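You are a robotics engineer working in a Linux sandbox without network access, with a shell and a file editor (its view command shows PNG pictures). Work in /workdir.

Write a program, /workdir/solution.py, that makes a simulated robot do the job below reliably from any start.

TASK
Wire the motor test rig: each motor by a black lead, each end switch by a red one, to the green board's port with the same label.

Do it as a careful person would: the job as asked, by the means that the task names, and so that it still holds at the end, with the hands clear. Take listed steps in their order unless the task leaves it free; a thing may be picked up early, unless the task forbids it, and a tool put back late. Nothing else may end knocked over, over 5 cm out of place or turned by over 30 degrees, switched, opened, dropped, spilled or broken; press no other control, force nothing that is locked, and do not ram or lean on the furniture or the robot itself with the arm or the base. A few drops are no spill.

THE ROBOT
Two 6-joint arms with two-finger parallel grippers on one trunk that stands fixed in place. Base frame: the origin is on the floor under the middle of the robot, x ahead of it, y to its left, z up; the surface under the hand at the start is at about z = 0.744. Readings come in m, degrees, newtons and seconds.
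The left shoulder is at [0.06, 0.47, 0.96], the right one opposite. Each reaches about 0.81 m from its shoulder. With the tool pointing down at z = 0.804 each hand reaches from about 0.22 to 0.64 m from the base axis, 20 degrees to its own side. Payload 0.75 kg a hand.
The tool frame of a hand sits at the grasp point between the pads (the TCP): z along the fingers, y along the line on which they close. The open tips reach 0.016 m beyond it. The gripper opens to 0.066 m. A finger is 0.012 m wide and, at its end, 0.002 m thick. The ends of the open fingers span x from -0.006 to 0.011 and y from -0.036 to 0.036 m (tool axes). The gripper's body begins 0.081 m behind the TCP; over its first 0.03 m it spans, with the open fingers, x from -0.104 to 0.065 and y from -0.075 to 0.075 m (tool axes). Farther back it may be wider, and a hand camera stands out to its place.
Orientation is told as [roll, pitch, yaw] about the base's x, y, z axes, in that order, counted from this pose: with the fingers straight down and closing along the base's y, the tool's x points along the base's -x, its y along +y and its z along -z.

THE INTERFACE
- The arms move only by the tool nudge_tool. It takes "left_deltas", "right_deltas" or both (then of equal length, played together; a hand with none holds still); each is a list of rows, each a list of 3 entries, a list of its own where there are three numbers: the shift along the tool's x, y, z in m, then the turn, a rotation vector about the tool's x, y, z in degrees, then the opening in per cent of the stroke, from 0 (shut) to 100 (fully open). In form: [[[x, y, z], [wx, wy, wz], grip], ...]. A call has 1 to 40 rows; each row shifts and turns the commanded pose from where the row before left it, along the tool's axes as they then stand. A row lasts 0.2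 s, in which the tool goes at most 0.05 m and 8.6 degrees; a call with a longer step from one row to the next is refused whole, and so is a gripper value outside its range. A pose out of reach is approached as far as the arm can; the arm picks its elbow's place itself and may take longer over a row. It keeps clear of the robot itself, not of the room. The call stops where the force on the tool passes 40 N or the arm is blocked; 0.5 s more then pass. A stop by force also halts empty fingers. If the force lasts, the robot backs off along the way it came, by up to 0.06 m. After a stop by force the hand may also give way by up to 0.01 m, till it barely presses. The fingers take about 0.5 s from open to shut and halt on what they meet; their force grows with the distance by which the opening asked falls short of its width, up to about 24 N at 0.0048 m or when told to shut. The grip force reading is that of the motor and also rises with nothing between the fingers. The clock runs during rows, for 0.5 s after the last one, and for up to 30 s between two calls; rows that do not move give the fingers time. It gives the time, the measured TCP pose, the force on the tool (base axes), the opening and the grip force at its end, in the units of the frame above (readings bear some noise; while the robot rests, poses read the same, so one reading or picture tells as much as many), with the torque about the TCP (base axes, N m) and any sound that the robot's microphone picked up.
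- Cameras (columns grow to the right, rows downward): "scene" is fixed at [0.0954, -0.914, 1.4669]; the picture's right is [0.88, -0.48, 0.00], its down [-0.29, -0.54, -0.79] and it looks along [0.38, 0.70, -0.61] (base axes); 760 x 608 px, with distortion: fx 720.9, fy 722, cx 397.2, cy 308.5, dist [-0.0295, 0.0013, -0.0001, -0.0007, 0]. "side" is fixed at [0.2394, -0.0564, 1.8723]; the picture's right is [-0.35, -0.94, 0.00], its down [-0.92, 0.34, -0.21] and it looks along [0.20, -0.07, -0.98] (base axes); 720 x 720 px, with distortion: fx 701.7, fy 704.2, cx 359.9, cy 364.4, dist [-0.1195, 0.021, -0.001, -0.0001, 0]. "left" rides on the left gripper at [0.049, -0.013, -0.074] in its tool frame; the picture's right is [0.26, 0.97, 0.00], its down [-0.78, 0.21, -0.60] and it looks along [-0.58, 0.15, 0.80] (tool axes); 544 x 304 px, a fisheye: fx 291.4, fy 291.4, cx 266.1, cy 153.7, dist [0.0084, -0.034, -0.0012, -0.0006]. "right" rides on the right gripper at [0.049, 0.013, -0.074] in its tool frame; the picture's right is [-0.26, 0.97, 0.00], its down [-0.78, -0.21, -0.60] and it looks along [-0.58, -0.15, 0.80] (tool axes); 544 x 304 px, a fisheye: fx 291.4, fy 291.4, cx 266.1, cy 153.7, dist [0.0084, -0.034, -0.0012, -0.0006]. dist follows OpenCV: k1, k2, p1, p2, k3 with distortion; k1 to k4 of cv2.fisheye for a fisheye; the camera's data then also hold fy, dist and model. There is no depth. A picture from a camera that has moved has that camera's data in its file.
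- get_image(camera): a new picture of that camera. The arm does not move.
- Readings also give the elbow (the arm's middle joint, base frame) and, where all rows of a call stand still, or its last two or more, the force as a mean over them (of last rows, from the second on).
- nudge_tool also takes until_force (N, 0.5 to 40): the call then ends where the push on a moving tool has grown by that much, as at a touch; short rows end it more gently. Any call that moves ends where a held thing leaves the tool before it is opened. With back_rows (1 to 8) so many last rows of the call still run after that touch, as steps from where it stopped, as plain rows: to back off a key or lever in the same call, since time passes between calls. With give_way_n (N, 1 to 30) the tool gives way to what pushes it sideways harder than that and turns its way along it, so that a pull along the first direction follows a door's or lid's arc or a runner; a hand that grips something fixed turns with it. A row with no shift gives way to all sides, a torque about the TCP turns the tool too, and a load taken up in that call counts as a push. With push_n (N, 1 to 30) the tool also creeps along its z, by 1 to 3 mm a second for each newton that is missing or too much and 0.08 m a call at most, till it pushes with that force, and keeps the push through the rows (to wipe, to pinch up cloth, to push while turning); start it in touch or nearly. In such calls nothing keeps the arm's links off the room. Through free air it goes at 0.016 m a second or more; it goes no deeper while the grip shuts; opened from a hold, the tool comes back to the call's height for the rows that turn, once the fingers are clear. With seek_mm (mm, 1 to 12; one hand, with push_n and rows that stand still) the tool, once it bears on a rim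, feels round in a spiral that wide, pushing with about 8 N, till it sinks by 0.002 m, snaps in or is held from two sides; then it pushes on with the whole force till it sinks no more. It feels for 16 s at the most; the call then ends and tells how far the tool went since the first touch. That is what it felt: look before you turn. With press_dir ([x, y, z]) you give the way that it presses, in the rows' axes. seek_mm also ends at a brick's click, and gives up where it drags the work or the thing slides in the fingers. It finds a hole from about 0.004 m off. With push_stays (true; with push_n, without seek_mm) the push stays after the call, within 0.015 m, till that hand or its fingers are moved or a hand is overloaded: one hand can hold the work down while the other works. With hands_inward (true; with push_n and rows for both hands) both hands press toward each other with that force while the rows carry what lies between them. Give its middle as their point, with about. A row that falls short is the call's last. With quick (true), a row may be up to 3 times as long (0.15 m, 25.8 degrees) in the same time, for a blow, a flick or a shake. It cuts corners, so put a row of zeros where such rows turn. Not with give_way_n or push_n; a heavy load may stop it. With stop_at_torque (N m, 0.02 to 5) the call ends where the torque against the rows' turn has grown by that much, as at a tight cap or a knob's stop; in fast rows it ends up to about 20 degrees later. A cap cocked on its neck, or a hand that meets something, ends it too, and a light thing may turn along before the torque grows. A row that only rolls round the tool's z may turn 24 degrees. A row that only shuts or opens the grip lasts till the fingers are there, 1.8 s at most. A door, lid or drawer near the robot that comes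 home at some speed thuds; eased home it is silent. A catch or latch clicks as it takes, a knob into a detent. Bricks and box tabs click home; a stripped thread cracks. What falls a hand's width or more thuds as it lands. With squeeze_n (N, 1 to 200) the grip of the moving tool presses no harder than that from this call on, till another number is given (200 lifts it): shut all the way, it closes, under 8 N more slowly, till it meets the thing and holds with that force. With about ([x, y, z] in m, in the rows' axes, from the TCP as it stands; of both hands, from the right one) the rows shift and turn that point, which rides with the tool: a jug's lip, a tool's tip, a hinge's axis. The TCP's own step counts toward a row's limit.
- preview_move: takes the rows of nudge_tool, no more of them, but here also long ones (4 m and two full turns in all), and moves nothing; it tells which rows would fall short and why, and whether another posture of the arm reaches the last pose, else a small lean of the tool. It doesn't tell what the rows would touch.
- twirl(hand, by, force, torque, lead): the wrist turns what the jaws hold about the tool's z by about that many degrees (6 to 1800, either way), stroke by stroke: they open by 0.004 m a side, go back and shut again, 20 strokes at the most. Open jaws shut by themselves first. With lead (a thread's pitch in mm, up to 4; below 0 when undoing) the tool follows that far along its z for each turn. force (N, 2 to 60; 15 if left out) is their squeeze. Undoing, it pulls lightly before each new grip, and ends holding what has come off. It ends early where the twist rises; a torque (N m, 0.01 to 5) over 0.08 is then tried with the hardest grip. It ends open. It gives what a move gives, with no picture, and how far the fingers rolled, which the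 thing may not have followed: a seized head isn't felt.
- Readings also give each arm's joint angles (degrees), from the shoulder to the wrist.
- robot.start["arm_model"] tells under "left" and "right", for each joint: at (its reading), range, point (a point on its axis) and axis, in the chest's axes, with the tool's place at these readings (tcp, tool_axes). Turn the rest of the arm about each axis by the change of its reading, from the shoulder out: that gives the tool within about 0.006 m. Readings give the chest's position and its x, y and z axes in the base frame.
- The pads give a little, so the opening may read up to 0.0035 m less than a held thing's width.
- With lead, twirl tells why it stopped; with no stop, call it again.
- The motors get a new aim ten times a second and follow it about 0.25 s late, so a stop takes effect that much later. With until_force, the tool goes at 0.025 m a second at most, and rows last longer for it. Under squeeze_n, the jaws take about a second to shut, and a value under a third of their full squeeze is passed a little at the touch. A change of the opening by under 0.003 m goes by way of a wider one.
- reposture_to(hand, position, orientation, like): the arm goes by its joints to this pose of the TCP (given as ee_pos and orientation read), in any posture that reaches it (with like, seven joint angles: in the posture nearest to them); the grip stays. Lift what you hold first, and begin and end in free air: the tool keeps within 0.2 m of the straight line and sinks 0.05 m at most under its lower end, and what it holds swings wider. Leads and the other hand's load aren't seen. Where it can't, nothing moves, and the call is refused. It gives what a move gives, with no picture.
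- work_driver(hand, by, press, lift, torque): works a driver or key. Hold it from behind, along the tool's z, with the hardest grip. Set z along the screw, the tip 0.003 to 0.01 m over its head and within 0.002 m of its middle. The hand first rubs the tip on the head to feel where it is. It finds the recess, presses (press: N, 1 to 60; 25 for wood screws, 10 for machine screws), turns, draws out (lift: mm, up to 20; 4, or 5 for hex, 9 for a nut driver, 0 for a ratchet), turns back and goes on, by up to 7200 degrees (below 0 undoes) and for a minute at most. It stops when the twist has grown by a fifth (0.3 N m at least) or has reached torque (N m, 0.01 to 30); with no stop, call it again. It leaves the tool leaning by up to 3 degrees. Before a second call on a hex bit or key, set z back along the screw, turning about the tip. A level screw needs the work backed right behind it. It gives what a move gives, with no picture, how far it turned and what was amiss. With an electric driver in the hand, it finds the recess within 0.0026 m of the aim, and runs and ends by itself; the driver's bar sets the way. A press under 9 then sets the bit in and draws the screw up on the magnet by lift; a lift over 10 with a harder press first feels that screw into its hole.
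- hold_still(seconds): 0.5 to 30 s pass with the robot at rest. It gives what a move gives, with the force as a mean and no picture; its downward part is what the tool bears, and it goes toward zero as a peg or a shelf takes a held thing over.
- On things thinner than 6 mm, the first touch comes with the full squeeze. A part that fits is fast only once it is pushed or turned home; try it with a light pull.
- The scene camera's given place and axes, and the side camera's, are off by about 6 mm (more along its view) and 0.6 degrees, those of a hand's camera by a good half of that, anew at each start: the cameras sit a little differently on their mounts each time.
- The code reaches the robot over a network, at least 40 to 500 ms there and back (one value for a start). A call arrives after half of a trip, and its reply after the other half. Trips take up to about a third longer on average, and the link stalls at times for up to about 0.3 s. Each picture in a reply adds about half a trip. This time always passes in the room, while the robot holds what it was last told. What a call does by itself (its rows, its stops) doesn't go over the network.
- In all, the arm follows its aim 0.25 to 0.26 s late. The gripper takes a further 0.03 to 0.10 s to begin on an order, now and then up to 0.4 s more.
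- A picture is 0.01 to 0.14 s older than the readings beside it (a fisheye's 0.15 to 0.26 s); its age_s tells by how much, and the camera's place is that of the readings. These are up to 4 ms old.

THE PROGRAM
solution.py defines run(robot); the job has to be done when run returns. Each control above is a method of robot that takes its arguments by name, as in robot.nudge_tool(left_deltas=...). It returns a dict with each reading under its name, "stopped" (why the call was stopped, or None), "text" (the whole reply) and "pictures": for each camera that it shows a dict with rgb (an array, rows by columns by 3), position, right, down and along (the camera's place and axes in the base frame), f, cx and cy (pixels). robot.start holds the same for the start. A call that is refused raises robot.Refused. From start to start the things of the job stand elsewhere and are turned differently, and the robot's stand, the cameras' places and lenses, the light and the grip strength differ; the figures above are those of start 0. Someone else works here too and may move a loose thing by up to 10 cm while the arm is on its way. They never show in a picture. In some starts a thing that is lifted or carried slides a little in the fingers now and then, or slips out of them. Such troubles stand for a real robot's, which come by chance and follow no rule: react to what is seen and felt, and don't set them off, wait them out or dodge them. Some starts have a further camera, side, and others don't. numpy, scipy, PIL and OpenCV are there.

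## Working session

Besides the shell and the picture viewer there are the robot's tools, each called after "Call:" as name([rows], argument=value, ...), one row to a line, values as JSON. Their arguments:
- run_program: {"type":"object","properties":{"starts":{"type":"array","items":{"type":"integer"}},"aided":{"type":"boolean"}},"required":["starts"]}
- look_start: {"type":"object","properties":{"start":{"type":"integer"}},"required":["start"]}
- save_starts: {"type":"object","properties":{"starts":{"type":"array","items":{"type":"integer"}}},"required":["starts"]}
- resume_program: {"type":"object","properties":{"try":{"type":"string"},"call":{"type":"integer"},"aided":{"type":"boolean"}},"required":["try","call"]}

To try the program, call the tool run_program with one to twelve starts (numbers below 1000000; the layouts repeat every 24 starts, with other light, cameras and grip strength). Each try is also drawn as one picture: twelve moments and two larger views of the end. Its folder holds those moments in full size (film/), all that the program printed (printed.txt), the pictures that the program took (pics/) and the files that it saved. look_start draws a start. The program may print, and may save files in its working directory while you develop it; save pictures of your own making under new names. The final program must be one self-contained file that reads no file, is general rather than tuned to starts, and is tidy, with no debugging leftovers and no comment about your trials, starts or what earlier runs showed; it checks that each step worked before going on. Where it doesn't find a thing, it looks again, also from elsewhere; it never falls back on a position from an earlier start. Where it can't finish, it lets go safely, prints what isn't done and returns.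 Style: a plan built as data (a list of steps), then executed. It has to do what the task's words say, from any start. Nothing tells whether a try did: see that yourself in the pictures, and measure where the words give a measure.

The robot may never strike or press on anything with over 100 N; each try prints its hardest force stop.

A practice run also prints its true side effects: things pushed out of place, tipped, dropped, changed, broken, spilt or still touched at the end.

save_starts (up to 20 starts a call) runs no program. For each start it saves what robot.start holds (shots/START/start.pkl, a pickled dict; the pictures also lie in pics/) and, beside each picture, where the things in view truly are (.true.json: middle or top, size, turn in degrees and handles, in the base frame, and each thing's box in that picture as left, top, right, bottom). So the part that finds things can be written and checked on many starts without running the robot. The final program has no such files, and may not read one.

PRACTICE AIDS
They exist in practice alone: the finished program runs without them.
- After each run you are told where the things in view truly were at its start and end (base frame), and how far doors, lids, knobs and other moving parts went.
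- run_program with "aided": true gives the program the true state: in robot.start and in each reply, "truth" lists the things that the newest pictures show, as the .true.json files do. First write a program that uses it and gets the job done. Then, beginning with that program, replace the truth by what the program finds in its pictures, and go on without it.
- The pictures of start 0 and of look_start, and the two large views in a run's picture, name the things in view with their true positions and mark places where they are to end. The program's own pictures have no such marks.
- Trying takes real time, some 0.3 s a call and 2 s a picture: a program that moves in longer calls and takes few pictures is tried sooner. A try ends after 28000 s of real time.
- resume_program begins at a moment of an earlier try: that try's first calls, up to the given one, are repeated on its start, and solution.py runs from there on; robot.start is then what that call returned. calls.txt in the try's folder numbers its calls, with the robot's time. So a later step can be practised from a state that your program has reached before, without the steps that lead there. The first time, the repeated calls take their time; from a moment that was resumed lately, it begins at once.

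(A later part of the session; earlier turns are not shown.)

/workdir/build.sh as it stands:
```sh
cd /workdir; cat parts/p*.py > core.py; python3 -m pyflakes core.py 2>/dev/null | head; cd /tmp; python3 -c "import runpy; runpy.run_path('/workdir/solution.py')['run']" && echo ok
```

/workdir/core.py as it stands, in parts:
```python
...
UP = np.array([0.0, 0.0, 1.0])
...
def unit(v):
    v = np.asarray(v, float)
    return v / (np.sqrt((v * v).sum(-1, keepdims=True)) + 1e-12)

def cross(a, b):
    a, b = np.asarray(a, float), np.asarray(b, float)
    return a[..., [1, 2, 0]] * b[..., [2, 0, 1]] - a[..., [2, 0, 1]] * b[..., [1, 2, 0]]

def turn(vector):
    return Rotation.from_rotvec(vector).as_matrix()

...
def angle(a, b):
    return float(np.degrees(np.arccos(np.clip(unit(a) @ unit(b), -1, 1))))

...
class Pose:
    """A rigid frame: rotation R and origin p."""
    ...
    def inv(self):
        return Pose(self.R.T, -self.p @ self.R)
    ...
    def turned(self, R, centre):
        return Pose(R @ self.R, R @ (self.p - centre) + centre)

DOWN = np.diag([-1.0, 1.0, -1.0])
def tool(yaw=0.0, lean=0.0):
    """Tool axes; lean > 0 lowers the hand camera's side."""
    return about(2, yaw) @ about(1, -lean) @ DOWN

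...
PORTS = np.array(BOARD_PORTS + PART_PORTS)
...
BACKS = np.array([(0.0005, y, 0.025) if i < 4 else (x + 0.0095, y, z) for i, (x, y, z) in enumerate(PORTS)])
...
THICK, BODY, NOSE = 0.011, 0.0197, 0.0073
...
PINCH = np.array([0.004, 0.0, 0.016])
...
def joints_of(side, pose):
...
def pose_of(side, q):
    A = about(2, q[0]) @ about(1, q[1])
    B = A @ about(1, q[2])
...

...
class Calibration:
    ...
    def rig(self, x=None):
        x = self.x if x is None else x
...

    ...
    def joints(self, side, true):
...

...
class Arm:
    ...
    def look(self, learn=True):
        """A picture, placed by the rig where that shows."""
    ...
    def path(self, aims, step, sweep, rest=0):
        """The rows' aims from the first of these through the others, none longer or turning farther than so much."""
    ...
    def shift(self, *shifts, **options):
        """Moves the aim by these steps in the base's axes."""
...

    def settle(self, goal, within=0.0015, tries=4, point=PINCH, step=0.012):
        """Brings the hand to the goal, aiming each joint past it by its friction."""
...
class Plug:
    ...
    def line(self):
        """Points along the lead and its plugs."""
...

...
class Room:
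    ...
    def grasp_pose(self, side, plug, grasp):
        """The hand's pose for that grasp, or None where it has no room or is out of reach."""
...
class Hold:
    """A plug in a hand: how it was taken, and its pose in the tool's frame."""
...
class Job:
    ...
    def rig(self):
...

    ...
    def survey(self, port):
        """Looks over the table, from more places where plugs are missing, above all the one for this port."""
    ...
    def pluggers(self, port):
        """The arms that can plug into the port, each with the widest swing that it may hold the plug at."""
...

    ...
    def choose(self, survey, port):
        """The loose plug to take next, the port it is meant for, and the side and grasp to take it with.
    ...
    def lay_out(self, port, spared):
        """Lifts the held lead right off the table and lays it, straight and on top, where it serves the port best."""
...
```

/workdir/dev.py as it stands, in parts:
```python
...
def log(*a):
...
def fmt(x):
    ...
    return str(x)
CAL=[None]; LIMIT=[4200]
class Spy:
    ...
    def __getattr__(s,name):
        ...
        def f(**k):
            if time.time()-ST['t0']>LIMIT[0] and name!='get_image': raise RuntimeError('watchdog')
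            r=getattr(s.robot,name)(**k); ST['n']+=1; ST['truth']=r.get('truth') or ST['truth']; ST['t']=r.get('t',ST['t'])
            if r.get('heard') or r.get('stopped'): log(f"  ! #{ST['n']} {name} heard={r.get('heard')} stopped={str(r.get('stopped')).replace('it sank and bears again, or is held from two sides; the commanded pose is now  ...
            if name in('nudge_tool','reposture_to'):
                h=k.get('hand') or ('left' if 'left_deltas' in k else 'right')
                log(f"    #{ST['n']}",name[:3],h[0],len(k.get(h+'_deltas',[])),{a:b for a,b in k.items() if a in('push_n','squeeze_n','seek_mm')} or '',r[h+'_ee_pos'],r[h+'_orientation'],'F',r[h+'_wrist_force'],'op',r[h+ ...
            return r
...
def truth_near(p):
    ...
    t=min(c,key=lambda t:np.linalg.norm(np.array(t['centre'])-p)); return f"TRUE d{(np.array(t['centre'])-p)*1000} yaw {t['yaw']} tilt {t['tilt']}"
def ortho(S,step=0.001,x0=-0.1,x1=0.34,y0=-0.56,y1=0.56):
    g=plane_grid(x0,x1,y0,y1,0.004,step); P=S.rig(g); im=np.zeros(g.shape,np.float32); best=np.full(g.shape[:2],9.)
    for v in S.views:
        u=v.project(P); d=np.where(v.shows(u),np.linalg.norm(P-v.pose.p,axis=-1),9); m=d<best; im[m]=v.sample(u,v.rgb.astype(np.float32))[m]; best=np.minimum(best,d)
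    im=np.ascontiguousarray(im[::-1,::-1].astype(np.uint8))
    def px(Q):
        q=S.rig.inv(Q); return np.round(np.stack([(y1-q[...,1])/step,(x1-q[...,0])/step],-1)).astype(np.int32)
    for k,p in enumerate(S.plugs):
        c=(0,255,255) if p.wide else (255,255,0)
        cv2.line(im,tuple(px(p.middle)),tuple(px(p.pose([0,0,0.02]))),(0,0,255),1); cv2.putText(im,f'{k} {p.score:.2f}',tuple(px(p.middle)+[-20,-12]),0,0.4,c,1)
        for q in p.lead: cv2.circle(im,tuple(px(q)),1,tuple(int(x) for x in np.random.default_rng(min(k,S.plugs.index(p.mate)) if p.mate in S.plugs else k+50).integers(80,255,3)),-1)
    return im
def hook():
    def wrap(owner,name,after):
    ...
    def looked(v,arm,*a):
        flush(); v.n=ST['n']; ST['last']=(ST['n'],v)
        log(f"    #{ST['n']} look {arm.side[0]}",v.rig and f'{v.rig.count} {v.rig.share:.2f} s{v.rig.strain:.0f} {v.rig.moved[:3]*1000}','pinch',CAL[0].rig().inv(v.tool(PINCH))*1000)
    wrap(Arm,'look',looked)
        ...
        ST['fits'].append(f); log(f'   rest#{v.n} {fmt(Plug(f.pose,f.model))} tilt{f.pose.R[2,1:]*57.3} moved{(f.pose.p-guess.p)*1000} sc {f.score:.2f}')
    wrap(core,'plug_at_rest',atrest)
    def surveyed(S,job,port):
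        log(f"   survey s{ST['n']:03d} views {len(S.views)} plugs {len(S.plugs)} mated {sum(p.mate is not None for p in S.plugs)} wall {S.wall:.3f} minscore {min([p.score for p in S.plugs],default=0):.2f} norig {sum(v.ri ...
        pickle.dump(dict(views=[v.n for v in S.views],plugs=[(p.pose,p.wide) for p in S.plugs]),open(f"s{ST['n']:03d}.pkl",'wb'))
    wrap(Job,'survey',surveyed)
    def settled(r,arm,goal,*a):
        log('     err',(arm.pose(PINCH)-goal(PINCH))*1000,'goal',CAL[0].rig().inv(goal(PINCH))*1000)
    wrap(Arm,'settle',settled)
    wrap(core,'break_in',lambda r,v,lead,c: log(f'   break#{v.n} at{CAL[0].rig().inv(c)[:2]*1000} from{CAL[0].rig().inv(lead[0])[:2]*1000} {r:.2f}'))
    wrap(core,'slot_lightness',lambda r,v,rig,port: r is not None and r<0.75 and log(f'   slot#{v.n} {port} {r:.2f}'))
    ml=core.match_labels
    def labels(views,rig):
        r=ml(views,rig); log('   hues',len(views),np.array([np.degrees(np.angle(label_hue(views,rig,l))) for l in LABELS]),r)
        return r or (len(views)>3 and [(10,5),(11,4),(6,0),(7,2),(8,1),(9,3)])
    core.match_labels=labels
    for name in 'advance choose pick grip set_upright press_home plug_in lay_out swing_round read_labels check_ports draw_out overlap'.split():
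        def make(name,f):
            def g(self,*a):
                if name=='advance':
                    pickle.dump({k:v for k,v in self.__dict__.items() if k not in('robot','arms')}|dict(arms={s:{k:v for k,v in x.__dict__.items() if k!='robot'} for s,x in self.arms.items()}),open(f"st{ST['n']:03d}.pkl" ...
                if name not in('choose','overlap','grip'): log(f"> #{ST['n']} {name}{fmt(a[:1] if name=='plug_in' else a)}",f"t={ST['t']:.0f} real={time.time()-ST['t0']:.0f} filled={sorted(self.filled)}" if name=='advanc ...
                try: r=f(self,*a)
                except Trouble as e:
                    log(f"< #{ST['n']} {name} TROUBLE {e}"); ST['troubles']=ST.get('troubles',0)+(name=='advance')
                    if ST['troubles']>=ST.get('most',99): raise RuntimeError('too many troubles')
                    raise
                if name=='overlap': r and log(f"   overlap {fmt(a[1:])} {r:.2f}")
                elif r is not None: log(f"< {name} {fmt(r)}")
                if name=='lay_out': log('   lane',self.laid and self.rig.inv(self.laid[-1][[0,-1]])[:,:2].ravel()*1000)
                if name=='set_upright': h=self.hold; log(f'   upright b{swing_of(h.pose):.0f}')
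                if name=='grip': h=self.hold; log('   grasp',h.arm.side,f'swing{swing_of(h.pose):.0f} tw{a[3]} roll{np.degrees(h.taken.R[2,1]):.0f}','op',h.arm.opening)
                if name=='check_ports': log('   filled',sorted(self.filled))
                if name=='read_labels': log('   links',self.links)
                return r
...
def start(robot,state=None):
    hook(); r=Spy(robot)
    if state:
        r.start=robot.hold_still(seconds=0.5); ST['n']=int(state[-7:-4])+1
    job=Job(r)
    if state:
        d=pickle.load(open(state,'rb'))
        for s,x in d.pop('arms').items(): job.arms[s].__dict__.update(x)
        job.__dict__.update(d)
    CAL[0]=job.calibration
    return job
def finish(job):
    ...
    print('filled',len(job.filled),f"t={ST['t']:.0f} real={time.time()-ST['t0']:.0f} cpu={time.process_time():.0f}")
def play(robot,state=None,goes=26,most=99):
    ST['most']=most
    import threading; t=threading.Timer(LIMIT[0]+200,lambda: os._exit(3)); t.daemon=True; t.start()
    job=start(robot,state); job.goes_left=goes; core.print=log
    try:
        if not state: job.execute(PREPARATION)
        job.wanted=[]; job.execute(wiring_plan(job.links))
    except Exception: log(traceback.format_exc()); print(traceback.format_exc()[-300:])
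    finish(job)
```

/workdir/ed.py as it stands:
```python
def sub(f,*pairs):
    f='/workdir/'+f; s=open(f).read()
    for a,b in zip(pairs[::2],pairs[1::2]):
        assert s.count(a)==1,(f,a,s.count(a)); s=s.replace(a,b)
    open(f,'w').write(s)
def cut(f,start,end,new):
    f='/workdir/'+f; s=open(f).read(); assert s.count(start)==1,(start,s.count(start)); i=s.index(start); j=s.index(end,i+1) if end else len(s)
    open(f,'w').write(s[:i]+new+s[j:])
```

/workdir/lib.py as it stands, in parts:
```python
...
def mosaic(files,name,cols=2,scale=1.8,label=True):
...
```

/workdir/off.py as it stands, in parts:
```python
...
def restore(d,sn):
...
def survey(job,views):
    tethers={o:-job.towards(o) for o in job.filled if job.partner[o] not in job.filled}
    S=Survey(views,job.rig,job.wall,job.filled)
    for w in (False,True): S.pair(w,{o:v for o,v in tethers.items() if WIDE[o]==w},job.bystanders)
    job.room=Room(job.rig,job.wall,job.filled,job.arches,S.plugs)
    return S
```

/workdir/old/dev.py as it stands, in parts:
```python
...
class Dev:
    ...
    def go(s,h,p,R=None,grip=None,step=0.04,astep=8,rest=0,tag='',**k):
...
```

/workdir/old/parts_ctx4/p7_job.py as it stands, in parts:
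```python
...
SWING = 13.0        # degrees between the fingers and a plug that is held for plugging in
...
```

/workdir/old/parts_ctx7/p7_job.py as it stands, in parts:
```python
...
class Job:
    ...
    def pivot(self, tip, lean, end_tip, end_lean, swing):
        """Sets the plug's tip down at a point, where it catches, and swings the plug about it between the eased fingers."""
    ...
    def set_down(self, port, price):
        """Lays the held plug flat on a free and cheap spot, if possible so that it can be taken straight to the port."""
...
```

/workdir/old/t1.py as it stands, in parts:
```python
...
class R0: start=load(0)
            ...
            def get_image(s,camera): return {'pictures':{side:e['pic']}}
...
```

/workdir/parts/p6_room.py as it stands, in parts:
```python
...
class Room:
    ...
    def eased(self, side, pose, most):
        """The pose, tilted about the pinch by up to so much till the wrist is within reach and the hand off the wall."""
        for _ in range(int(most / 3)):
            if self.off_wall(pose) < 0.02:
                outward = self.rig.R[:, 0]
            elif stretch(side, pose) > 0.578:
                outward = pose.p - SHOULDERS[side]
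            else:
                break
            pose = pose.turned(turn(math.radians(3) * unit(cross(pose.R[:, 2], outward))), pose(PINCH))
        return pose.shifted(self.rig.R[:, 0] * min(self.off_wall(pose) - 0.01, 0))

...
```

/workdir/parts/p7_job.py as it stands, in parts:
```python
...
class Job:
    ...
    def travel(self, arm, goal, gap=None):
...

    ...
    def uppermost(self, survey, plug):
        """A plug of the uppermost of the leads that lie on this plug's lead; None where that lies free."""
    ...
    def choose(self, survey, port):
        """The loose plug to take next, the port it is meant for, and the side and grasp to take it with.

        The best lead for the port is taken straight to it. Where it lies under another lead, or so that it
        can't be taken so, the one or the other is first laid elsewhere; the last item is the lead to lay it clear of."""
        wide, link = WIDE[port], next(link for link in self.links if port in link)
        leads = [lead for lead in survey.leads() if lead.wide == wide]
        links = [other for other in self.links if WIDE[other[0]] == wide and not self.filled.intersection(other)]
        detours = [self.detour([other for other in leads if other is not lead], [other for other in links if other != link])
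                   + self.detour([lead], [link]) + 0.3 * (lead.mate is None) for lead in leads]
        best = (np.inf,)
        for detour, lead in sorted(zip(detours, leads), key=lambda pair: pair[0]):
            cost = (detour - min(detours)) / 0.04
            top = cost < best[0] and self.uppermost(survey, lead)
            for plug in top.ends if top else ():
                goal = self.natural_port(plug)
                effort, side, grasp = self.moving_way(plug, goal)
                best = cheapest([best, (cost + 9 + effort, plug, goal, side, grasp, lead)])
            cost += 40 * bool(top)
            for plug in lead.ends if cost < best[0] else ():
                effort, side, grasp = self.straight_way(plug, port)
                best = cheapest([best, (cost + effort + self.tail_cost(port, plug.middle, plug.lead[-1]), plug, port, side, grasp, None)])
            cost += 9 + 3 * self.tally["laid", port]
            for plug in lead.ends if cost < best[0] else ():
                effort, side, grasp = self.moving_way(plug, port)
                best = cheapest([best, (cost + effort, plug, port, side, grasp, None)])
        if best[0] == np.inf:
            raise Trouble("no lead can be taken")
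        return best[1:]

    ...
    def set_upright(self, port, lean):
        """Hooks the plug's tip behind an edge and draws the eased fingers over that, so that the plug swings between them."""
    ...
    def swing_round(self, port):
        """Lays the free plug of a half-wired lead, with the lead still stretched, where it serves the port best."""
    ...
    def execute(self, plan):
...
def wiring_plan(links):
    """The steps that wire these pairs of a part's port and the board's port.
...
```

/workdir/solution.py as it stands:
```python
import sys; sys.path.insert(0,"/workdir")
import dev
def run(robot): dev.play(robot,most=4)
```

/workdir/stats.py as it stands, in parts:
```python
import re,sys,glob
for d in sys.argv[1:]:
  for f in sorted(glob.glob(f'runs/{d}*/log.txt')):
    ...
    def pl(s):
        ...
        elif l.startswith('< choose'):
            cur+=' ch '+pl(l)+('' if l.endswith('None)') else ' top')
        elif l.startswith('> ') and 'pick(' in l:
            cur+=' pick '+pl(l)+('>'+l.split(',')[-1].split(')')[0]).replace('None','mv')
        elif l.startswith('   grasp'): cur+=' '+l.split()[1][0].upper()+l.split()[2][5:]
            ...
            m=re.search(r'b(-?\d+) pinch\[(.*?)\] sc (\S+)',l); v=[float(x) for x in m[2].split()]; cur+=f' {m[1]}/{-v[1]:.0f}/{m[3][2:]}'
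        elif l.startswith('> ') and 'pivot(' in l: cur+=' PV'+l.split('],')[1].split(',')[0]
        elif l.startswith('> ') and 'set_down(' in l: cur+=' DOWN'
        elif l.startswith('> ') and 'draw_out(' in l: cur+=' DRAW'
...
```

```bash
cd /workdir && sed -i 's/job.room=Room(job.rig,/job.room=Room(job.calibration,/' off.py && cat > t11.py <<'E'
import sys,glob,time,copy,off,dev,core,cv2,lib,numpy as np
from core import *
from dev import fmt
ims=[]
for d in sys.argv[1:]:
    d='runs/'+d; sn=int(sorted(glob.glob(d+'/s[0-9]*.jpg'))[0][-7:-4])
    job,views=off.restore(d,sn); job.laid=[]; job.shunned=[]; job.tally=collections.Counter(); job.filled=set(); job.hold=None; job.bystanders=[]
    job.partner={a:b for l in job.links for a,b in (l,l[::-1])}
    job.look_closely=lambda p:None
    S=off.survey(job,views); im=dev.ortho(S,y0=-0.62,y1=0.62); print('==',d,job.rig.p[:2].round(3),{p:job.pluggers(p) for p in range(12)} if len(sys.argv)<4 else '')
    px=lambda Q:tuple(np.round([(0.62-job.rig.inv(Q)[1])/0.001,(0.34-job.rig.inv(Q)[0])/0.001]).astype(int))
    for port in (5,4,7,8):
        t=time.time()
        try: plug,goal,side,grasp,spared=job.choose(S,port)
        except Trouble as e: print(port,e); continue
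        print(port,fmt((plug,goal,side,grasp,spared)),f'{time.time()-t:.1f}s',end=' ')
        if not grasp.straight:
            arm=job.arms[side]; pose=job.room.grasp_pose(side,plug,grasp)
            arm.aim=arm.read=pose_of(side,job.calibration.joints(side,pose)); arm.adrift=False
            job.hold=Hold(arm,plug,grasp.twist); job.hold.plug=plug; rec=[]
            def send(aims,**k): rec.extend(aims); arm.aim=arm.read=aims[-1]; return True
            arm.send=send; arm.opening=0.015; t=time.time(); job.laid=[]
            job.lay_out(goal,spared)
            q=np.array([joints_of(side,a) for a in rec]); 
            print('lane',job.laid and job.rig.inv(job.laid[-1][[0,-1]])[:,:2].ravel()*1000,'rows',len(rec),'q',q[:,2:].min(0).round(),q[:,2:].max(0).round(),'tilt',round(max(angle(a.R[:,2],-UP) for a in rec)),f'{time.time()-t:.1f}s',end='')
            if job.laid: cv2.arrowedLine(im,px(job.laid[-1][0]),px(job.laid[-1][-1]),(255,0,255),2,tipLength=0.03); cv2.line(im,px(plug.middle),px(job.laid[-1][-1]),(255,255,255),1)
            job.laid=[]
        print()
    ims.append(im)
lib.mosaic(ims,'m',cols=2,scale=0.7)
E
time python3 t11.py 024_start17 024_start22
```

```text
== runs/024_start17 [ 0.3 -0.2] {0: {'right': 90}, 1: {'right': 90}, 2: {'right': 90}, 3: {'right': 90}, 4: {'right': 94}, 5: {'right': 94}, 6: {'left': 94, 'right': 94}, 7: {'left': 94, 'right': 94}, 8: {'right': 78}, 9: {'right': 78}, 10: {'left': 92, 'right': 92}, 11: {'right': 88}}
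5 (B[228.4 413.    5. ]h71,6,left,Gm70t-20c1.5,r[158.8 331.3   5.5]h82) 0.3s lane [201.  600.  222.9 230.7] rows 140 q [  25.  -23.   40. -131.] [61. 32. 97. 79.] tilt 69 2.3s
4 (B[180.6  22.1   6.3]h103,8,right,Gm90t0c0.0,r[268.   46.6   5.7]h71) 0.3s lane [ 201.   210.   157.2 -157.4] rows 129 q [ 34. -12.  44. -74.] [ 90.   7.  96. 105.] tilt 56 1.9s
7 (B[228.4 413.    5. ]h71,7,left,Gs68t0c0.4,None) 0.6s 
8 (B[ 258.5 -317.8    5.7]h-78,8,right,Gs59t20c4.0,None) 0.3s 
== runs/024_start22 [ 0.4 -0.1] {0: {'left': 94, 'right': 94}, 1: {'right': 94}, 2: {'right': 94}, 3: {'right': 94}, 4: {'right': 94}, 5: {'right': 94}, 6: {'left': 94}, 7: {'left': 94, 'right': 94}, 8: {'right': 94}, 9: {'right': 80}, 10: {'left': 94, 'right': 94}, 11: {'right': 94}}
5 (r[129.5  66.8   5.6]h-89,5,right,Gs88t0c2.7,None) 0.0s 
4 (r[ 156.6 -125.5    5.9]h47,4,right,Gs68t0c0.4,None) 0.2s 
7 (B[267.2 -42.    6.2]h-93,7,right,Gm57t-48c3.2,None) 0.2s lane [ 223.     0.   201.1 -369.4] rows 239 q [  25.  -99.   12. -179.] [ 67.  34.  83. 179.] tilt 97 1.3s
8 (B[ 161.1 -405.5    6.4]h-97,8,right,Gs63t0c0.0,None) 0.3s 
real	0m27.944s
user	0m27.870s
sys	0m0.468s
```

```bash
cd /workdir && python3 - <<'E'
from ed import *
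sub('parts/p6_room.py','''            pose = pose.turned(turn(math.radians(3) * unit(cross(pose.R[:, 2], outward))), pose(PINCH))
''','''            tilted = pose.turned(turn(math.radians(3) * unit(cross(pose.R[:, 2], outward))), pose(PINCH))
            if joints_of(side, tilted)[4] < min(joints_of(side, pose)[4], 35):
                break
            pose = tilted
''')
E
sh build.sh; (python3 t11.py 024_start22 024_start0 024_start1 024_start4 024_start7 > /tmp/a.txt 2>&1; cp v/m.png v/m1.png) & sleep 3; python3 t11.py 021_start11 021_start14 021_start3 021_start6 021_start8 021_start9 024_start17 > /tmp/b.txt 2>&1; wait; cat /tmp/a.txt /tmp/b.txt | cut -c1-220
```

```text
ok
== runs/024_start22 [ 0.4 -0.1] 
5 (r[129.5  66.8   5.6]h-89,5,right,Gs88t0c2.7,None) 0.1s 
4 (r[ 156.6 -125.5    5.9]h47,4,right,Gs68t0c0.4,None) 0.3s 
7 (B[267.2 -42.    6.2]h-93,7,right,Gm57t-48c3.2,None) 0.2s lane [ 223.     0.   201.1 -369.4] rows 122 q [ 25. -93.  21.  60.] [ 60.  34.  83. 180.] tilt 94 1.6s
8 (B[ 161.1 -405.5    6.4]h-97,8,right,Gs63t0c0.0,None) 0.3s 
== runs/024_start0 [ 0.3 -0.2] 
5 (B[ 84.9 378.5   5.5]h103,7,left,Gm90t0c0.0,r[115.8 116.2   5.5]h-88) 0.2s lane [179.   90.  157.1 459.4] rows 128 q [ 25.   0.  37. -91.] [85.  6. 90. 65.] tilt 69 3.7s
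4 (B[211.  -60.2   5.6]h94,9,right,Gm90t0c0.0,r[280.   31.9   5.5]h71) 0.2s lane [ 245.  -180.   201.2 -547.4] rows 131 q [  35.   -5.   52. -114.] [ 68.   5. 100. 110.] tilt 35 1.4s
7 (B[ 84.9 378.5   5.5]h103,7,left,Gs63t0c0.0,None) 0.3s 
8 (B[ 147.4 -363.8    5.4]h-86,8,right,Gs63t0c0.0,None) 0.2s 
== runs/024_start1 [ 0.4 -0.2] 
5 (r[ 153.6 -257.8    6.2]h-112,5,right,Gs63t0c0.0,None) 0.4s 
4 (r[267.2  41.    5.8]h71,4,right,Gs63t-20c3.7,None) 0.5s 
7 (B[161.4 265.8   6.2]h86,7,right,Gs55t0c0.6,None) 0.2s 
8 (B[ 219.6 -437.5    6. ]h-98,8,right,Gs63t10c1.4,None) 0.3s 
== runs/024_start4 [0.3 0. ] 
5 (r[153.8 105.2   5.6]h-81,5,left,Gs63t0c0.0,None) 0.3s 
4 (r[ 128.7 -104.4    5.5]h88,4,right,Gs63t0c1.8,None) 0.5s 
7 (B[173.4 360.5   5.2]h92,7,left,Gs63t0c0.0,None) 0.2s 
8 (r[ 104.8 -423.1    5.1]h-94,4,right,Gm90t0c0.0,B[110.6 -34.4   5.5]h97) 0.5s lane [ 201.  -450.   179.1 -110.7] rows 131 q [ 32.  -0.  34. -72.] [106.   6. 104. 125.] tilt 27 1.0s
== runs/024_start7 [ 0.3 -0.1] 
5 (r[122.5  94.6   5.4]h-92,5,right,Gm70t0c1.4,None) 0.3s lane [ 201.   150.   135.4 -183.6] rows 102 q [25.  1. 23. 96.] [ 96.  30.  78. 165.] tilt 76 1.0s
4 (r[93.5 67.5  5.5]h90,4,right,Gs81t0c3.0,None) 0.3s 
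7 (B[170.3 445.2   6.3]h86,7,left,Gs63t0c0.0,None) 0.3s 
8 (B[ 212.  -271.9    6. ]h-98,8,right,Gs63t10c1.4,None) 0.1s 
== runs/021_start11 [0.3 0. ] 
5 (r[101.9   4.    6.1]h-92,5,left,Gs63t0c0.0,None) 0.3s 
4 (r[133.6 -40.9   5.4]h86,4,right,Gs63t0c0.0,None) 0.3s 
7 (B[201.4 436.3   5.7]h86,7,left,Gs63t0c0.0,None) 0.6s 
8 (B[ 115.8 -443.8    5.5]h-102,8,right,Gs63t0c0.0,None) 0.5s 
== runs/021_start14 [ 0.3 -0.1] 
5 (B[ 95.9 406.9   5.6]h106,6,left,Gm90t0c0.0,r[124.5 102.9   5.3]h-95) 0.4s lane [245.  210.  201.2 577.4] rows 107 q [34.  3. 43.  1.] [98. 29. 99. 87.] tilt 63 2.6s
4 (r[129.3  -4.    5.5]h82,4,right,Gs63t0c0.0,None) 0.2s 
7 (B[191.8 380.4   5.8]h92,7,left,Gs63t0c0.0,None) 0.1s 
8 (B[ 153.6 -438.6    5.6]h-97,8,right,Gs63t0c0.0,None) 0.4s 
== runs/021_start3 [ 0.3 -0.1] 
5 (r[131.7  97.8   5.6]h-84,5,right,Gm57t0c0.8,None) 0.3s lane [ 135.   210.   178.7 -127.2] rows 102 q [25. 14. 24. 69.] [ 75.  39.  77. 136.] tilt 75 0.9s
4 (r[134.7 -79.6   5.9]h83,4,right,Gs63t0c1.8,None) 0.6s 
7 (B[209.4 398.    5.5]h83,7,left,Gs63t0c0.0,None) 0.5s 
8 (B[ 254.3 -327.     5.2]h-84,8,right,Gs59t20c4.0,None) 0.5s 
== runs/021_start6 [ 0.3 -0.2] 
5 (r[98.1 33.1  5.4]h-92,5,right,Gs68t0c1.3,None) 0.1s 
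4 (r[  44.5 -139.4   14.4]h125,4,right,Gs63t0c0.0,None) 0.2s 
7 (B[205.7 292.1   5.8]h102,7,left,Gs88t0c3.5,None) 0.1s 
8 (B[ 218.  -333.3    5.4]h-96,8,right,Gs63t10c1.4,None) 0.2s 
== runs/021_start8 [0.3 0. ] 
5 (r[104.4  30.8   5.5]h-86,5,left,Gs63t0c0.0,None) 0.2s 
4 (r[106.5 -83.9   6.2]h89,4,right,Gs63t0c0.0,None) 0.3s 
7 (B[151.   -0.2   5.7]h-83,7,left,Gm70t0c0.5,None) 0.7s lane [135.  390.  156.9  20.6] rows 110 q [  43.  -24.   33. -130.] [ 77.   2. 109. -94.] tilt 59 1.3s
8 (B[ 219.9 -366.9    4.9]h-87,8,right,Gs63t0c0.0,None) 0.1s 
== runs/021_start9 [ 0.3 -0.2] 
5 (r[125.8 131.4   5.6]h-75,5,right,Gs88t0c1.8,None) 0.0s 
4 (r[ 90.6 -30.8   5.8]h96,4,right,Gs88t0c3.5,None) 0.3s 
7 (B[188.7 438.2   5.3]h86,7,left,Gs63t0c0.0,None) 0.3s 
8 (B[ 150.6 -326.6    5.8]h-91,8,right,Gs63t0c0.0,None) 0.2s 
== runs/024_start17 [ 0.3 -0.2] 
5 (B[228.4 413.    5. ]h71,6,left,Gm70t-20c1.5,r[158.8 331.3   5.5]h82) 0.3s lane [201.  600.  222.9 230.7] rows 140 q [  25.  -23.   40. -131.] [61. 32. 97. 79.] tilt 69 3.9s
4 (B[180.6  22.1   6.3]h103,8,right,Gm90t0c0.0,r[268.   46.6   5.7]h71) 0.3s lane [ 201.   210.   157.2 -157.4] rows 129 q [ 34. -12.  44. -74.] [ 90.   7.  96. 105.] tilt 56 2.7s
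7 (B[228.4 413.    5. ]h71,7,left,Gs68t0c0.4,None) 0.5s 
8 (B[ 258.5 -317.8    5.7]h-78,8,right,Gs59t20c4.0,None) 0.2s 
```

```bash
cd /workdir && python3 - <<'E'
from ed import *
sub('parts/p7_job.py','top = cost < best[0] and self.uppermost(survey, lead)','top = (cost < best[0] or not wide) and self.uppermost(survey, lead)',
'(cost + 9 + effort, plug, goal, side, grasp, lead)','(cost + (9 if wide else -50) + effort, plug, goal, side, grasp, lead)')
sub('dev.py',"'pinch',CAL[0].rig().inv(v.tool(PINCH))*1000)","'pinch',CAL[0].rig().inv(v.tool(PINCH))*1000,*held_truth(arm))",
"def ortho(","""def held_truth(arm):
    h=ST['job'].hold
    if not h or h.arm is not arm or not ST['truth']: return ()
    P=arm.pose@h.pose; return truth_near(P([0,0,(NOSE-BODY)/2])),f'mine tilt {angle(P.R[:,2],-UP):.0f}'
def probe(job):
    side=list(job.pluggers(2))[0]; arm=job.arms[side]; at=lambda z: job.rig@Pose(tool(0,10),[-0.006,-0.02,z])@Pose(p=-PINCH)
    job.travel(arm,at(0.05),gap=0.03); arm.look(); arm.go(gap=0,rest=3); arm.settle(at(0.03),tries=2); arm.settle(at(0.0195),tries=3,step=0.003)
    z=job.rig.inv(arm.pose(PINCH))[2]; log('PROBE z',z); arm.shift(0.04*UP)
    if z<0.0225: BACKS[:4]=PORTS[:4]+[0.0095,0,0]
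def ortho(""",
"    CAL[0]=job.calibration\n    return job","    CAL[0]=job.calibration; ST['job']=job\n    return job",
"def play(robot,state=None,goes=26,most=99):","def play(robot,state=None,goes=26,most=99,plan=None):",
"        job.wanted=[]; job.execute(wiring_plan(job.links))","        if plan: probe(job)\n        job.wanted=[]; job.execute(plan or wiring_plan(job.links))",
"            if name in('nudge_tool','reposture_to'):","""            if name=='nudge_tool' and ('short' in r['text'] or 'reach' in r['text']): log('  TEXT',[l for l in r['text'].split('\\n') if 'short' in l or 'reach' in l])
            if name in('nudge_tool','reposture_to'):""",
"                try: r=f(self,*a)","                if name=='lay_out': ST['film']=1\n                try: r=f(self,*a)",
"    wrap(Arm,'settle',settled)","""    wrap(Arm,'settle',settled)
    def went(r,arm,*goals):
        if FILM[0] and len(goals)>14 and ST.get('film') and ST['job'].hold and goals[-1].p[2]>1.05:
            ST['film']=0; cv2.imwrite(f"h{ST['n']:03d}.jpg",arm.robot.get_image(camera='scene')['pictures']['scene']['rgb'][...,::-1])
    wrap(Arm,'go',went)""","CAL=[None];","CAL=[None]; FILM=[1];")
open('solution.py','w').write('''import sys; sys.path.insert(0,"/workdir")
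import dev
def run(robot):
    dev.LIMIT[0]=1350
    dev.play(robot,most=3,plan=[("fill",p) for p in (5,4,7,2,8,1)])
''')
sub('stats.py',"""cur+=' ch '+pl(l)+('' if l.endswith('None)') else ' top')""","""cur+=('' if l.endswith('None)') else ' TOP')""",
"""cur+=' pick '+pl(l)+('>'+l.split(',')[-1].split(')')[0]).replace('None','mv')""","""cur+=' pick '+pl(l)+l.split(',')[-1].split(')')[0]""",
"""        elif l.startswith('> ') and 'pivot(' in l: cur+=' PV'+l.split('],')[1].split(',')[0]
        elif l.startswith('> ') and 'set_down(' in l: cur+=' DOWN'""","""        elif l.startswith('> ') and 'set_upright(' in l: cur+=' UP'+l.split(',')[1].split(')')[0]
        elif l.startswith('   upright'): cur+='>'+l.split(' b')[1]
        elif 'TRUE' in l and 'look' in l and TR: cur+=' T'+l.split('TRUE d')[1].split('yaw')[0].replace(' ',',').replace(',,',',').replace('[,','[')+l.split(' tilt ')[1].split()[0]+'/'+l.split()[-1]
        elif l.startswith('   overlap'): cur+=' ov'+l.split()[-1]
        elif l.startswith('   lane'): cur+=' LAY'+','.join(str(round(float(x))) for x in re.findall(r'-?[\\d.]+',l))
        elif l.startswith('  TEXT'): cur+=' SHORT'
        elif l.startswith('> ') and 'swing_round(' in l: cur+=' SWING'""","import re,sys,glob\n","import re,sys,glob,os\nTR=os.environ.get('TR')\n")
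E
sh build.sh
```

```text
ok
```

Call:
run_program(starts=[0,1,7,14,17,22], aided=true)

```text
start 0: the program ran to its end; ended at 679 s after 252 calls; force stops 1, the hardest at 44 N; side effects: none; picture: runs/025_start0/film.png
truly, at the start (base frame, m): motor lead middle [0.453, 0.029, 0.744]; motor plug middle [0.409, 0.202, 0.746], turned 13.0 degrees; motor plug middle [0.492, -0.145, 0.745], turned 10.0 degrees; motor lead middle [0.462, -0.369, 0.743]; motor plug middle [0.451, -0.191, 0.745], turned 3.0 degrees; motor plug middle [0.473, -0.547, 0.745], turned 3.0 degrees; motor lead middle [0.59, -0.06, 0.743]; motor plug middle [0.584, 0.118, 0.745], turned 2.0 degrees; motor plug middle [0.597, -0.239, 0.745], turned 2.0 degrees; motor lead middle [0.541, -0.415, 0.744]; motor plug middle [0.535, -0.236, 0.746], turned 2.0 degrees; motor plug middle [0.542, -0.593, 0.745], turned 1.0 degrees; switch lead middle [0.441, 0.094, 0.743]; switch plug middle [0.45, 0.256, 0.745], turned -1.0 degrees; switch plug middle [0.441, -0.068, 0.745], turned 3.0 degrees; switch lead middle [0.548, -0.298, 0.743]
truly, at the end (base frame, m): motor lead middle [0.467, 0.115, 0.745]; motor plug middle [0.478, 0.288, 0.747], turned 7.0 degrees; motor plug middle [0.496, -0.056, 0.745], turned 20.0 degrees; motor lead middle [0.462, -0.369, 0.743]; motor plug middle [0.451, -0.191, 0.745], turned 3.0 degrees; motor plug middle [0.473, -0.547, 0.745], turned 3.0 degrees; motor lead middle [0.59, -0.06, 0.743]; motor plug middle [0.584, 0.118, 0.745], turned 2.0 degrees; motor plug middle [0.597, -0.239, 0.745], turned 2.0 degrees; motor lead middle [0.575, -0.501, 0.744]; motor plug middle [0.526, -0.67, 0.747], turned 168.0 degrees; motor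 plug middle [0.624, -0.329, 0.745], turned 165.0 degrees; switch lead middle [0.533, 0.2, 0.749]; switch plug middle [0.535, 0.045, 0.749], turned 88.0 degrees; switch plug middle [0.54, 0.342, 0.748], turned 108.0 degrees; switch lead middle [0.523, -0.301, 0.743]
^^^^^^^^^^^^^^^^^^^^^^^^^^^^^^^^^^^^^^^^^^^^^^^^^^^^^^^^^^^^^^
  File "/workdir/dev.py", line 121, in g
    if ST['troubles']>=ST.get('most',99): raise RuntimeError('too many troubles')
                                          ^^^^^^^^^^^^^^^^^^^^^^^^^^^^^^^^^^^^^^^
RuntimeError: too many troubles

filled 0 t=678 real=808 cpu=96

start 1: the program ran to its end; ended at 678 s after 291 calls; force stops 0; side effects: none; picture: runs/025_start1/film.png
truly, at the start (base frame, m): motor lead middle [0.512, -0.136, 0.744]; motor plug middle [0.538, 0.04, 0.745], turned -3.0 degrees; motor plug middle [0.469, -0.309, 0.745], turned -18.0 degrees; motor lead middle [0.561, -0.432, 0.743]; motor plug middle [0.596, -0.261, 0.745], turned -23.0 degrees; motor plug middle [0.564, -0.61, 0.745], turned 6.0 degrees; motor lead middle [0.595, -0.001, 0.743]; motor plug middle [0.66, 0.166, 0.745], turned -22.0 degrees; motor plug middle [0.534, -0.169, 0.745], turned -19.0 degrees; motor lead middle [0.615, -0.495, 0.743]; motor plug middle [0.637, -0.317, 0.745], turned -7.0 degrees; motor plug middle [0.594, -0.672, 0.745], turned -7.0 degrees; switch lead middle [0.532, -0.096, 0.743]; switch plug middle [0.58, 0.057, 0.745], turned -10.0 degrees; switch plug middle [0.47, -0.247, 0.745], turned -18.0 degrees; switch lead middle [0.586, -0.339, 0.743]
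truly, at the end (base frame, m): motor lead middle [0.495, 0.121, 0.744]; motor plug middle [0.511, 0.295, 0.747], turned 4.0 degrees; motor plug middle [0.508, -0.054, 0.745], turned 13.0 degrees; motor lead middle [0.561, -0.432, 0.743]; motor plug middle [0.596, -0.261, 0.745], turned -23.0 degrees; motor plug middle [0.564, -0.61, 0.745], turned 6.0 degrees; motor lead middle [0.595, -0.001, 0.743]; motor plug middle [0.66, 0.166, 0.745], turned -22.0 degrees; motor plug middle [0.534, -0.169, 0.745], turned -19.0 degrees; motor lead middle [0.615, -0.495, 0.743]; motor plug middle [0.637, -0.317, 0.745], turned -7.0 degrees; motor plug middle [0.594, -0.672, 0.745], turned -7.0 degrees; switch lead middle [0.574, -0.268, 0.742]; switch plug middle [0.624, -0.114, 0.75], turned -30.0 degrees; switch plug middle [0.519, -0.42, 0.746], turned -42.0 degrees; switch lead middle [0.586, -0.339, 0.743]
^^^^^^^^^^^^^^^^^^^^^^^^^^^^^^^^^^^^^^^^^^^^^^^^^^^^^^^^^^^^^^
  File "/workdir/dev.py", line 121, in g
    if ST['troubles']>=ST.get('most',99): raise RuntimeError('too many troubles')
                                          ^^^^^^^^^^^^^^^^^^^^^^^^^^^^^^^^^^^^^^^
RuntimeError: too many troubles

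filled 0 t=678 real=969 cpu=64

start 7: the program ran to its end; ended at 807 s after 343 calls; force stops 0; side effects: none; picture: runs/025_start7/film.png
truly, at the start (base frame, m): motor lead middle [0.49, 0.191, 0.743]; motor plug middle [0.499, 0.369, 0.745], turned -3.0 degrees; motor plug middle [0.48, 0.013, 0.745], turned -3.0 degrees; motor lead middle [0.494, -0.306, 0.743]; motor plug middle [0.515, -0.128, 0.745], turned -7.0 degrees; motor plug middle [0.472, -0.483, 0.745], turned -7.0 degrees; motor lead middle [0.567, 0.015, 0.743]; motor plug middle [0.546, 0.193, 0.745], turned 7.0 degrees; motor plug middle [0.59, -0.162, 0.745], turned 6.0 degrees; motor lead middle [0.562, -0.179, 0.744]; motor plug middle [0.594, -0.004, 0.746], turned -13.0 degrees; motor plug middle [0.537, -0.356, 0.745], turned -8.0 degrees; switch lead middle [0.452, 0.174, 0.743]; switch plug middle [0.455, 0.338, 0.745], turned -1.0 degrees; switch plug middle [0.449, 0.011, 0.745], turned -1.0 degrees; switch lead middle [0.42, -0.172, 0.743]
truly, at the end (base frame, m): motor lead middle [0.397, 0.05, 0.805]; motor plug middle [0.306, 0.135, 0.809], turned 90.0 degrees; motor plug middle [0.478, -0.087, 0.746], turned 24.0 degrees; motor lead middle [0.494, -0.306, 0.743]; motor plug middle [0.515, -0.128, 0.745], turned -7.0 degrees; motor plug middle [0.472, -0.483, 0.745], turned -7.0 degrees; motor lead middle [0.567, 0.015, 0.743]; motor plug middle [0.546, 0.193, 0.745], turned 7.0 degrees; motor plug middle [0.59, -0.162, 0.745], turned 6.0 degrees; motor lead middle [0.562, -0.179, 0.744]; motor plug middle [0.594, -0.004, 0.746], turned -13.0 degrees; motor plug middle [0.537, -0.356, 0.745], turned -8.0 degrees; switch lead middle [0.388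, -0.012, 0.815]; switch plug middle [0.459, 0.064, 0.751], turned 40.0 degrees; switch plug middle [0.366, -0.13, 0.774], turned -91.0 degrees; switch lead middle [0.423, -0.136, 0.769]
^^^^^^^^^^^^^^^^^^^^^^^^^^^^^^^^^^^^^^^^^^^^^^^^^^^^^^^^^^^^^^
  File "/workdir/dev.py", line 121, in g
    if ST['troubles']>=ST.get('most',99): raise RuntimeError('too many troubles')
                                          ^^^^^^^^^^^^^^^^^^^^^^^^^^^^^^^^^^^^^^^
RuntimeError: too many troubles

filled 3 t=806 real=1147 cpu=98

start 14: the program ran to its end; ended at 857 s after 348 calls; force stops 0; side effects: none; picture: runs/025_start14/film.png
truly, at the start (base frame, m): motor lead middle [0.52, 0.126, 0.743]; motor plug middle [0.518, 0.304, 0.745], turned 2.0 degrees; motor plug middle [0.513, -0.051, 0.745], turned -1.0 degrees; motor lead middle [0.5, -0.345, 0.743]; motor plug middle [0.521, -0.168, 0.745], turned -7.0 degrees; motor plug middle [0.479, -0.523, 0.745], turned -7.0 degrees; motor lead middle [0.482, 0.163, 0.745]; motor plug middle [0.421, 0.331, 0.745], turned 16.0 degrees; motor plug middle [0.557, 0.001, 0.746], turned 27.0 degrees; motor lead middle [0.577, -0.339, 0.743]; motor plug middle [0.614, -0.164, 0.745], turned -12.0 degrees; motor plug middle [0.54, -0.513, 0.745], turned -12.0 degrees; switch lead middle [0.462, 0.182, 0.743]; switch plug middle [0.474, 0.345, 0.745], turned -4.0 degrees; switch plug middle [0.45, 0.019, 0.745], turned -4.0 degrees; switch lead middle [0.435, -0.242, 0.743]
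truly, at the end (base frame, m): motor lead middle [0.52, 0.126, 0.743]; motor plug middle [0.518, 0.304, 0.745], turned 2.0 degrees; motor plug middle [0.513, -0.051, 0.745], turned -1.0 degrees; motor lead middle [0.493, -0.342, 0.743]; motor plug middle [0.505, -0.165, 0.745], turned -8.0 degrees; motor plug middle [0.48, -0.52, 0.745], turned -6.0 degrees; motor lead middle [0.58, 0.294, 0.744]; motor plug middle [0.57, 0.118, 0.747], turned -175.0 degrees; motor plug middle [0.578, 0.472, 0.745], turned -178.0 degrees; motor lead middle [0.478, -0.303, 0.743]; motor plug middle [0.465, -0.481, 0.745], turned 176.0 degrees; motor plug middle [0.489, -0.125, 0.746], turned 172.0 degrees; switch lead middle [0.563, -0.488, 0.745]; switch plug middle [0.584, -0.648, 0.746], turned -176.0 degrees; switch plug middle [0.528, -0.337, 0.748], turned -176.0 degrees; switch lead middle [0.565, -0.154, 0.743]
^^^^^^^^^^^^^^^^^^^^^^^^^^^^^^^^^^^^^^^^^^^^^^^^^^^^^^^^^^^^^^
  File "/workdir/dev.py", line 121, in g
    if ST['troubles']>=ST.get('most',99): raise RuntimeError('too many troubles')
                                          ^^^^^^^^^^^^^^^^^^^^^^^^^^^^^^^^^^^^^^^
RuntimeError: too many troubles

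filled 0 t=856 real=1135 cpu=139

start 17: the program ran to its end; ended at 693 s after 295 calls; force stops 1, the hardest at 41 N; side effects: none; picture: runs/025_start17/film.png
truly, at the start (base frame, m): motor lead middle [0.612, -0.127, 0.743]; motor plug middle [0.611, 0.052, 0.745], turned 1.0 degrees; motor plug middle [0.614, -0.305, 0.745], turned 1.0 degrees; motor lead middle [0.547, -0.378, 0.744]; motor plug middle [0.505, -0.205, 0.745], turned 13.0 degrees; motor plug middle [0.583, -0.552, 0.745], turned 10.0 degrees; motor lead middle [0.494, 0.019, 0.744]; motor plug middle [0.555, 0.187, 0.745], turned -20.0 degrees; motor plug middle [0.431, -0.148, 0.745], turned -20.0 degrees; motor lead middle [0.508, -0.522, 0.747]; motor plug middle [0.397, -0.388, 0.754], turned 54.0 degrees; motor plug middle [0.561, -0.686, 0.745], turned 5.0 degrees; switch lead middle [0.464, -0.057, 0.743]; switch plug middle [0.484, 0.105, 0.745], turned -7.0 degrees; switch plug middle [0.443, -0.219, 0.745], turned -7.0 degrees; switch lead middle [0.538, -0.335, 0.743]
truly, at the end (base frame, m): motor lead middle [0.612, -0.127, 0.743]; motor plug middle [0.611, 0.052, 0.745], turned 1.0 degrees; motor plug middle [0.614, -0.305, 0.745], turned 1.0 degrees; motor lead middle [0.561, -0.237, 0.746]; motor plug middle [0.598, -0.406, 0.747], turned -148.0 degrees; motor plug middle [0.547, -0.062, 0.747], turned -173.0 degrees; motor lead middle [0.472, 0.135, 0.744]; motor plug middle [0.526, 0.301, 0.746], turned -5.0 degrees; motor plug middle [0.459, -0.036, 0.745], turned 9.0 degrees; motor lead middle [0.496, -0.494, 0.745]; motor plug middle [0.396, -0.349, 0.755], turned 42.0 degrees; motor plug middle [0.56, -0.657, 0.745], turned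 11.0 degrees; switch lead middle [0.443, -0.179, 0.774]; switch plug middle [0.476, -0.032, 0.745], turned 0.0 degrees; switch plug middle [0.367, -0.28, 0.775], turned -92.0 degrees; switch lead middle [0.445, -0.27, 0.774]
^^^^^^^^^^^^^^^^^^^^^^^^^^^^^^^^^^^^^^^^^^^^^^^^^^^^^^^^^^^^^^
  File "/workdir/dev.py", line 121, in g
    if ST['troubles']>=ST.get('most',99): raise RuntimeError('too many troubles')
                                          ^^^^^^^^^^^^^^^^^^^^^^^^^^^^^^^^^^^^^^^
RuntimeError: too many troubles

filled 2 t=692 real=888 cpu=113

start 22: the program ran to its end; ended at 1036 s after 434 calls; force stops 0; side effects: none; picture: runs/025_start22/film.png
truly, at the start (base frame, m): motor lead middle [0.649, 0.003, 0.743]; motor plug middle [0.676, 0.179, 0.745], turned -14.0 degrees; motor plug middle [0.642, -0.175, 0.745], turned 0.0 degrees; motor lead middle [0.552, -0.362, 0.743]; motor plug middle [0.567, -0.184, 0.745], turned -5.0 degrees; motor plug middle [0.537, -0.54, 0.745], turned -5.0 degrees; motor lead middle [0.62, 0.123, 0.743]; motor plug middle [0.665, 0.296, 0.745], turned -14.0 degrees; motor plug middle [0.575, -0.05, 0.745], turned -15.0 degrees; motor lead middle [0.48, -0.336, 0.744]; motor plug middle [0.508, -0.16, 0.745], turned -10.0 degrees; motor plug middle [0.452, -0.513, 0.745], turned -7.0 degrees; switch lead middle [0.501, 0.097, 0.743]; switch plug middle [0.498, 0.26, 0.745], turned 1.0 degrees; switch plug middle [0.504, -0.067, 0.745], turned 1.0 degrees; switch lead middle [0.481, -0.399, 0.743]
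truly, at the end (base frame, m): motor lead middle [0.649, 0.003, 0.743]; motor plug middle [0.676, 0.179, 0.745], turned -14.0 degrees; motor plug middle [0.642, -0.175, 0.745], turned 0.0 degrees; motor lead middle [0.552, -0.362, 0.743]; motor plug middle [0.567, -0.184, 0.745], turned -5.0 degrees; motor plug middle [0.537, -0.54, 0.745], turned -5.0 degrees; motor lead middle [0.62, 0.123, 0.743]; motor plug middle [0.665, 0.296, 0.745], turned -14.0 degrees; motor plug middle [0.575, -0.05, 0.745], turned -15.0 degrees; motor lead middle [0.59, -0.412, 0.744]; motor plug middle [0.599, -0.234, 0.746], turned -1.0 degrees; motor plug middle [0.582, -0.591, 0.745], turned -1.0 degrees; switch lead middle [0.502, -0.11, 0.778]; switch plug middle [0.418, -0.18, 0.776], turned 89.0 degrees; switch plug middle [0.511, 0.014, 0.745], turned 170.0 degrees; switch lead middle [0.488, -0.624, 0.745]
~~~~~~~~~~^^^^^^^^^^^^^^^^^^^^^^^^^^^^^^^^^^^^^^^^^^^^
  File "/workdir/dev.py", line 27, in f
    if time.time()-ST['t0']>LIMIT[0] and name!='get_image': raise RuntimeError('watchdog')
                                                            ^^^^^^^^^^^^^^^^^^^^^^^^^^^^^^
RuntimeError: watchdog

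filled 1 t=1034 real=1355 cpu=162
```

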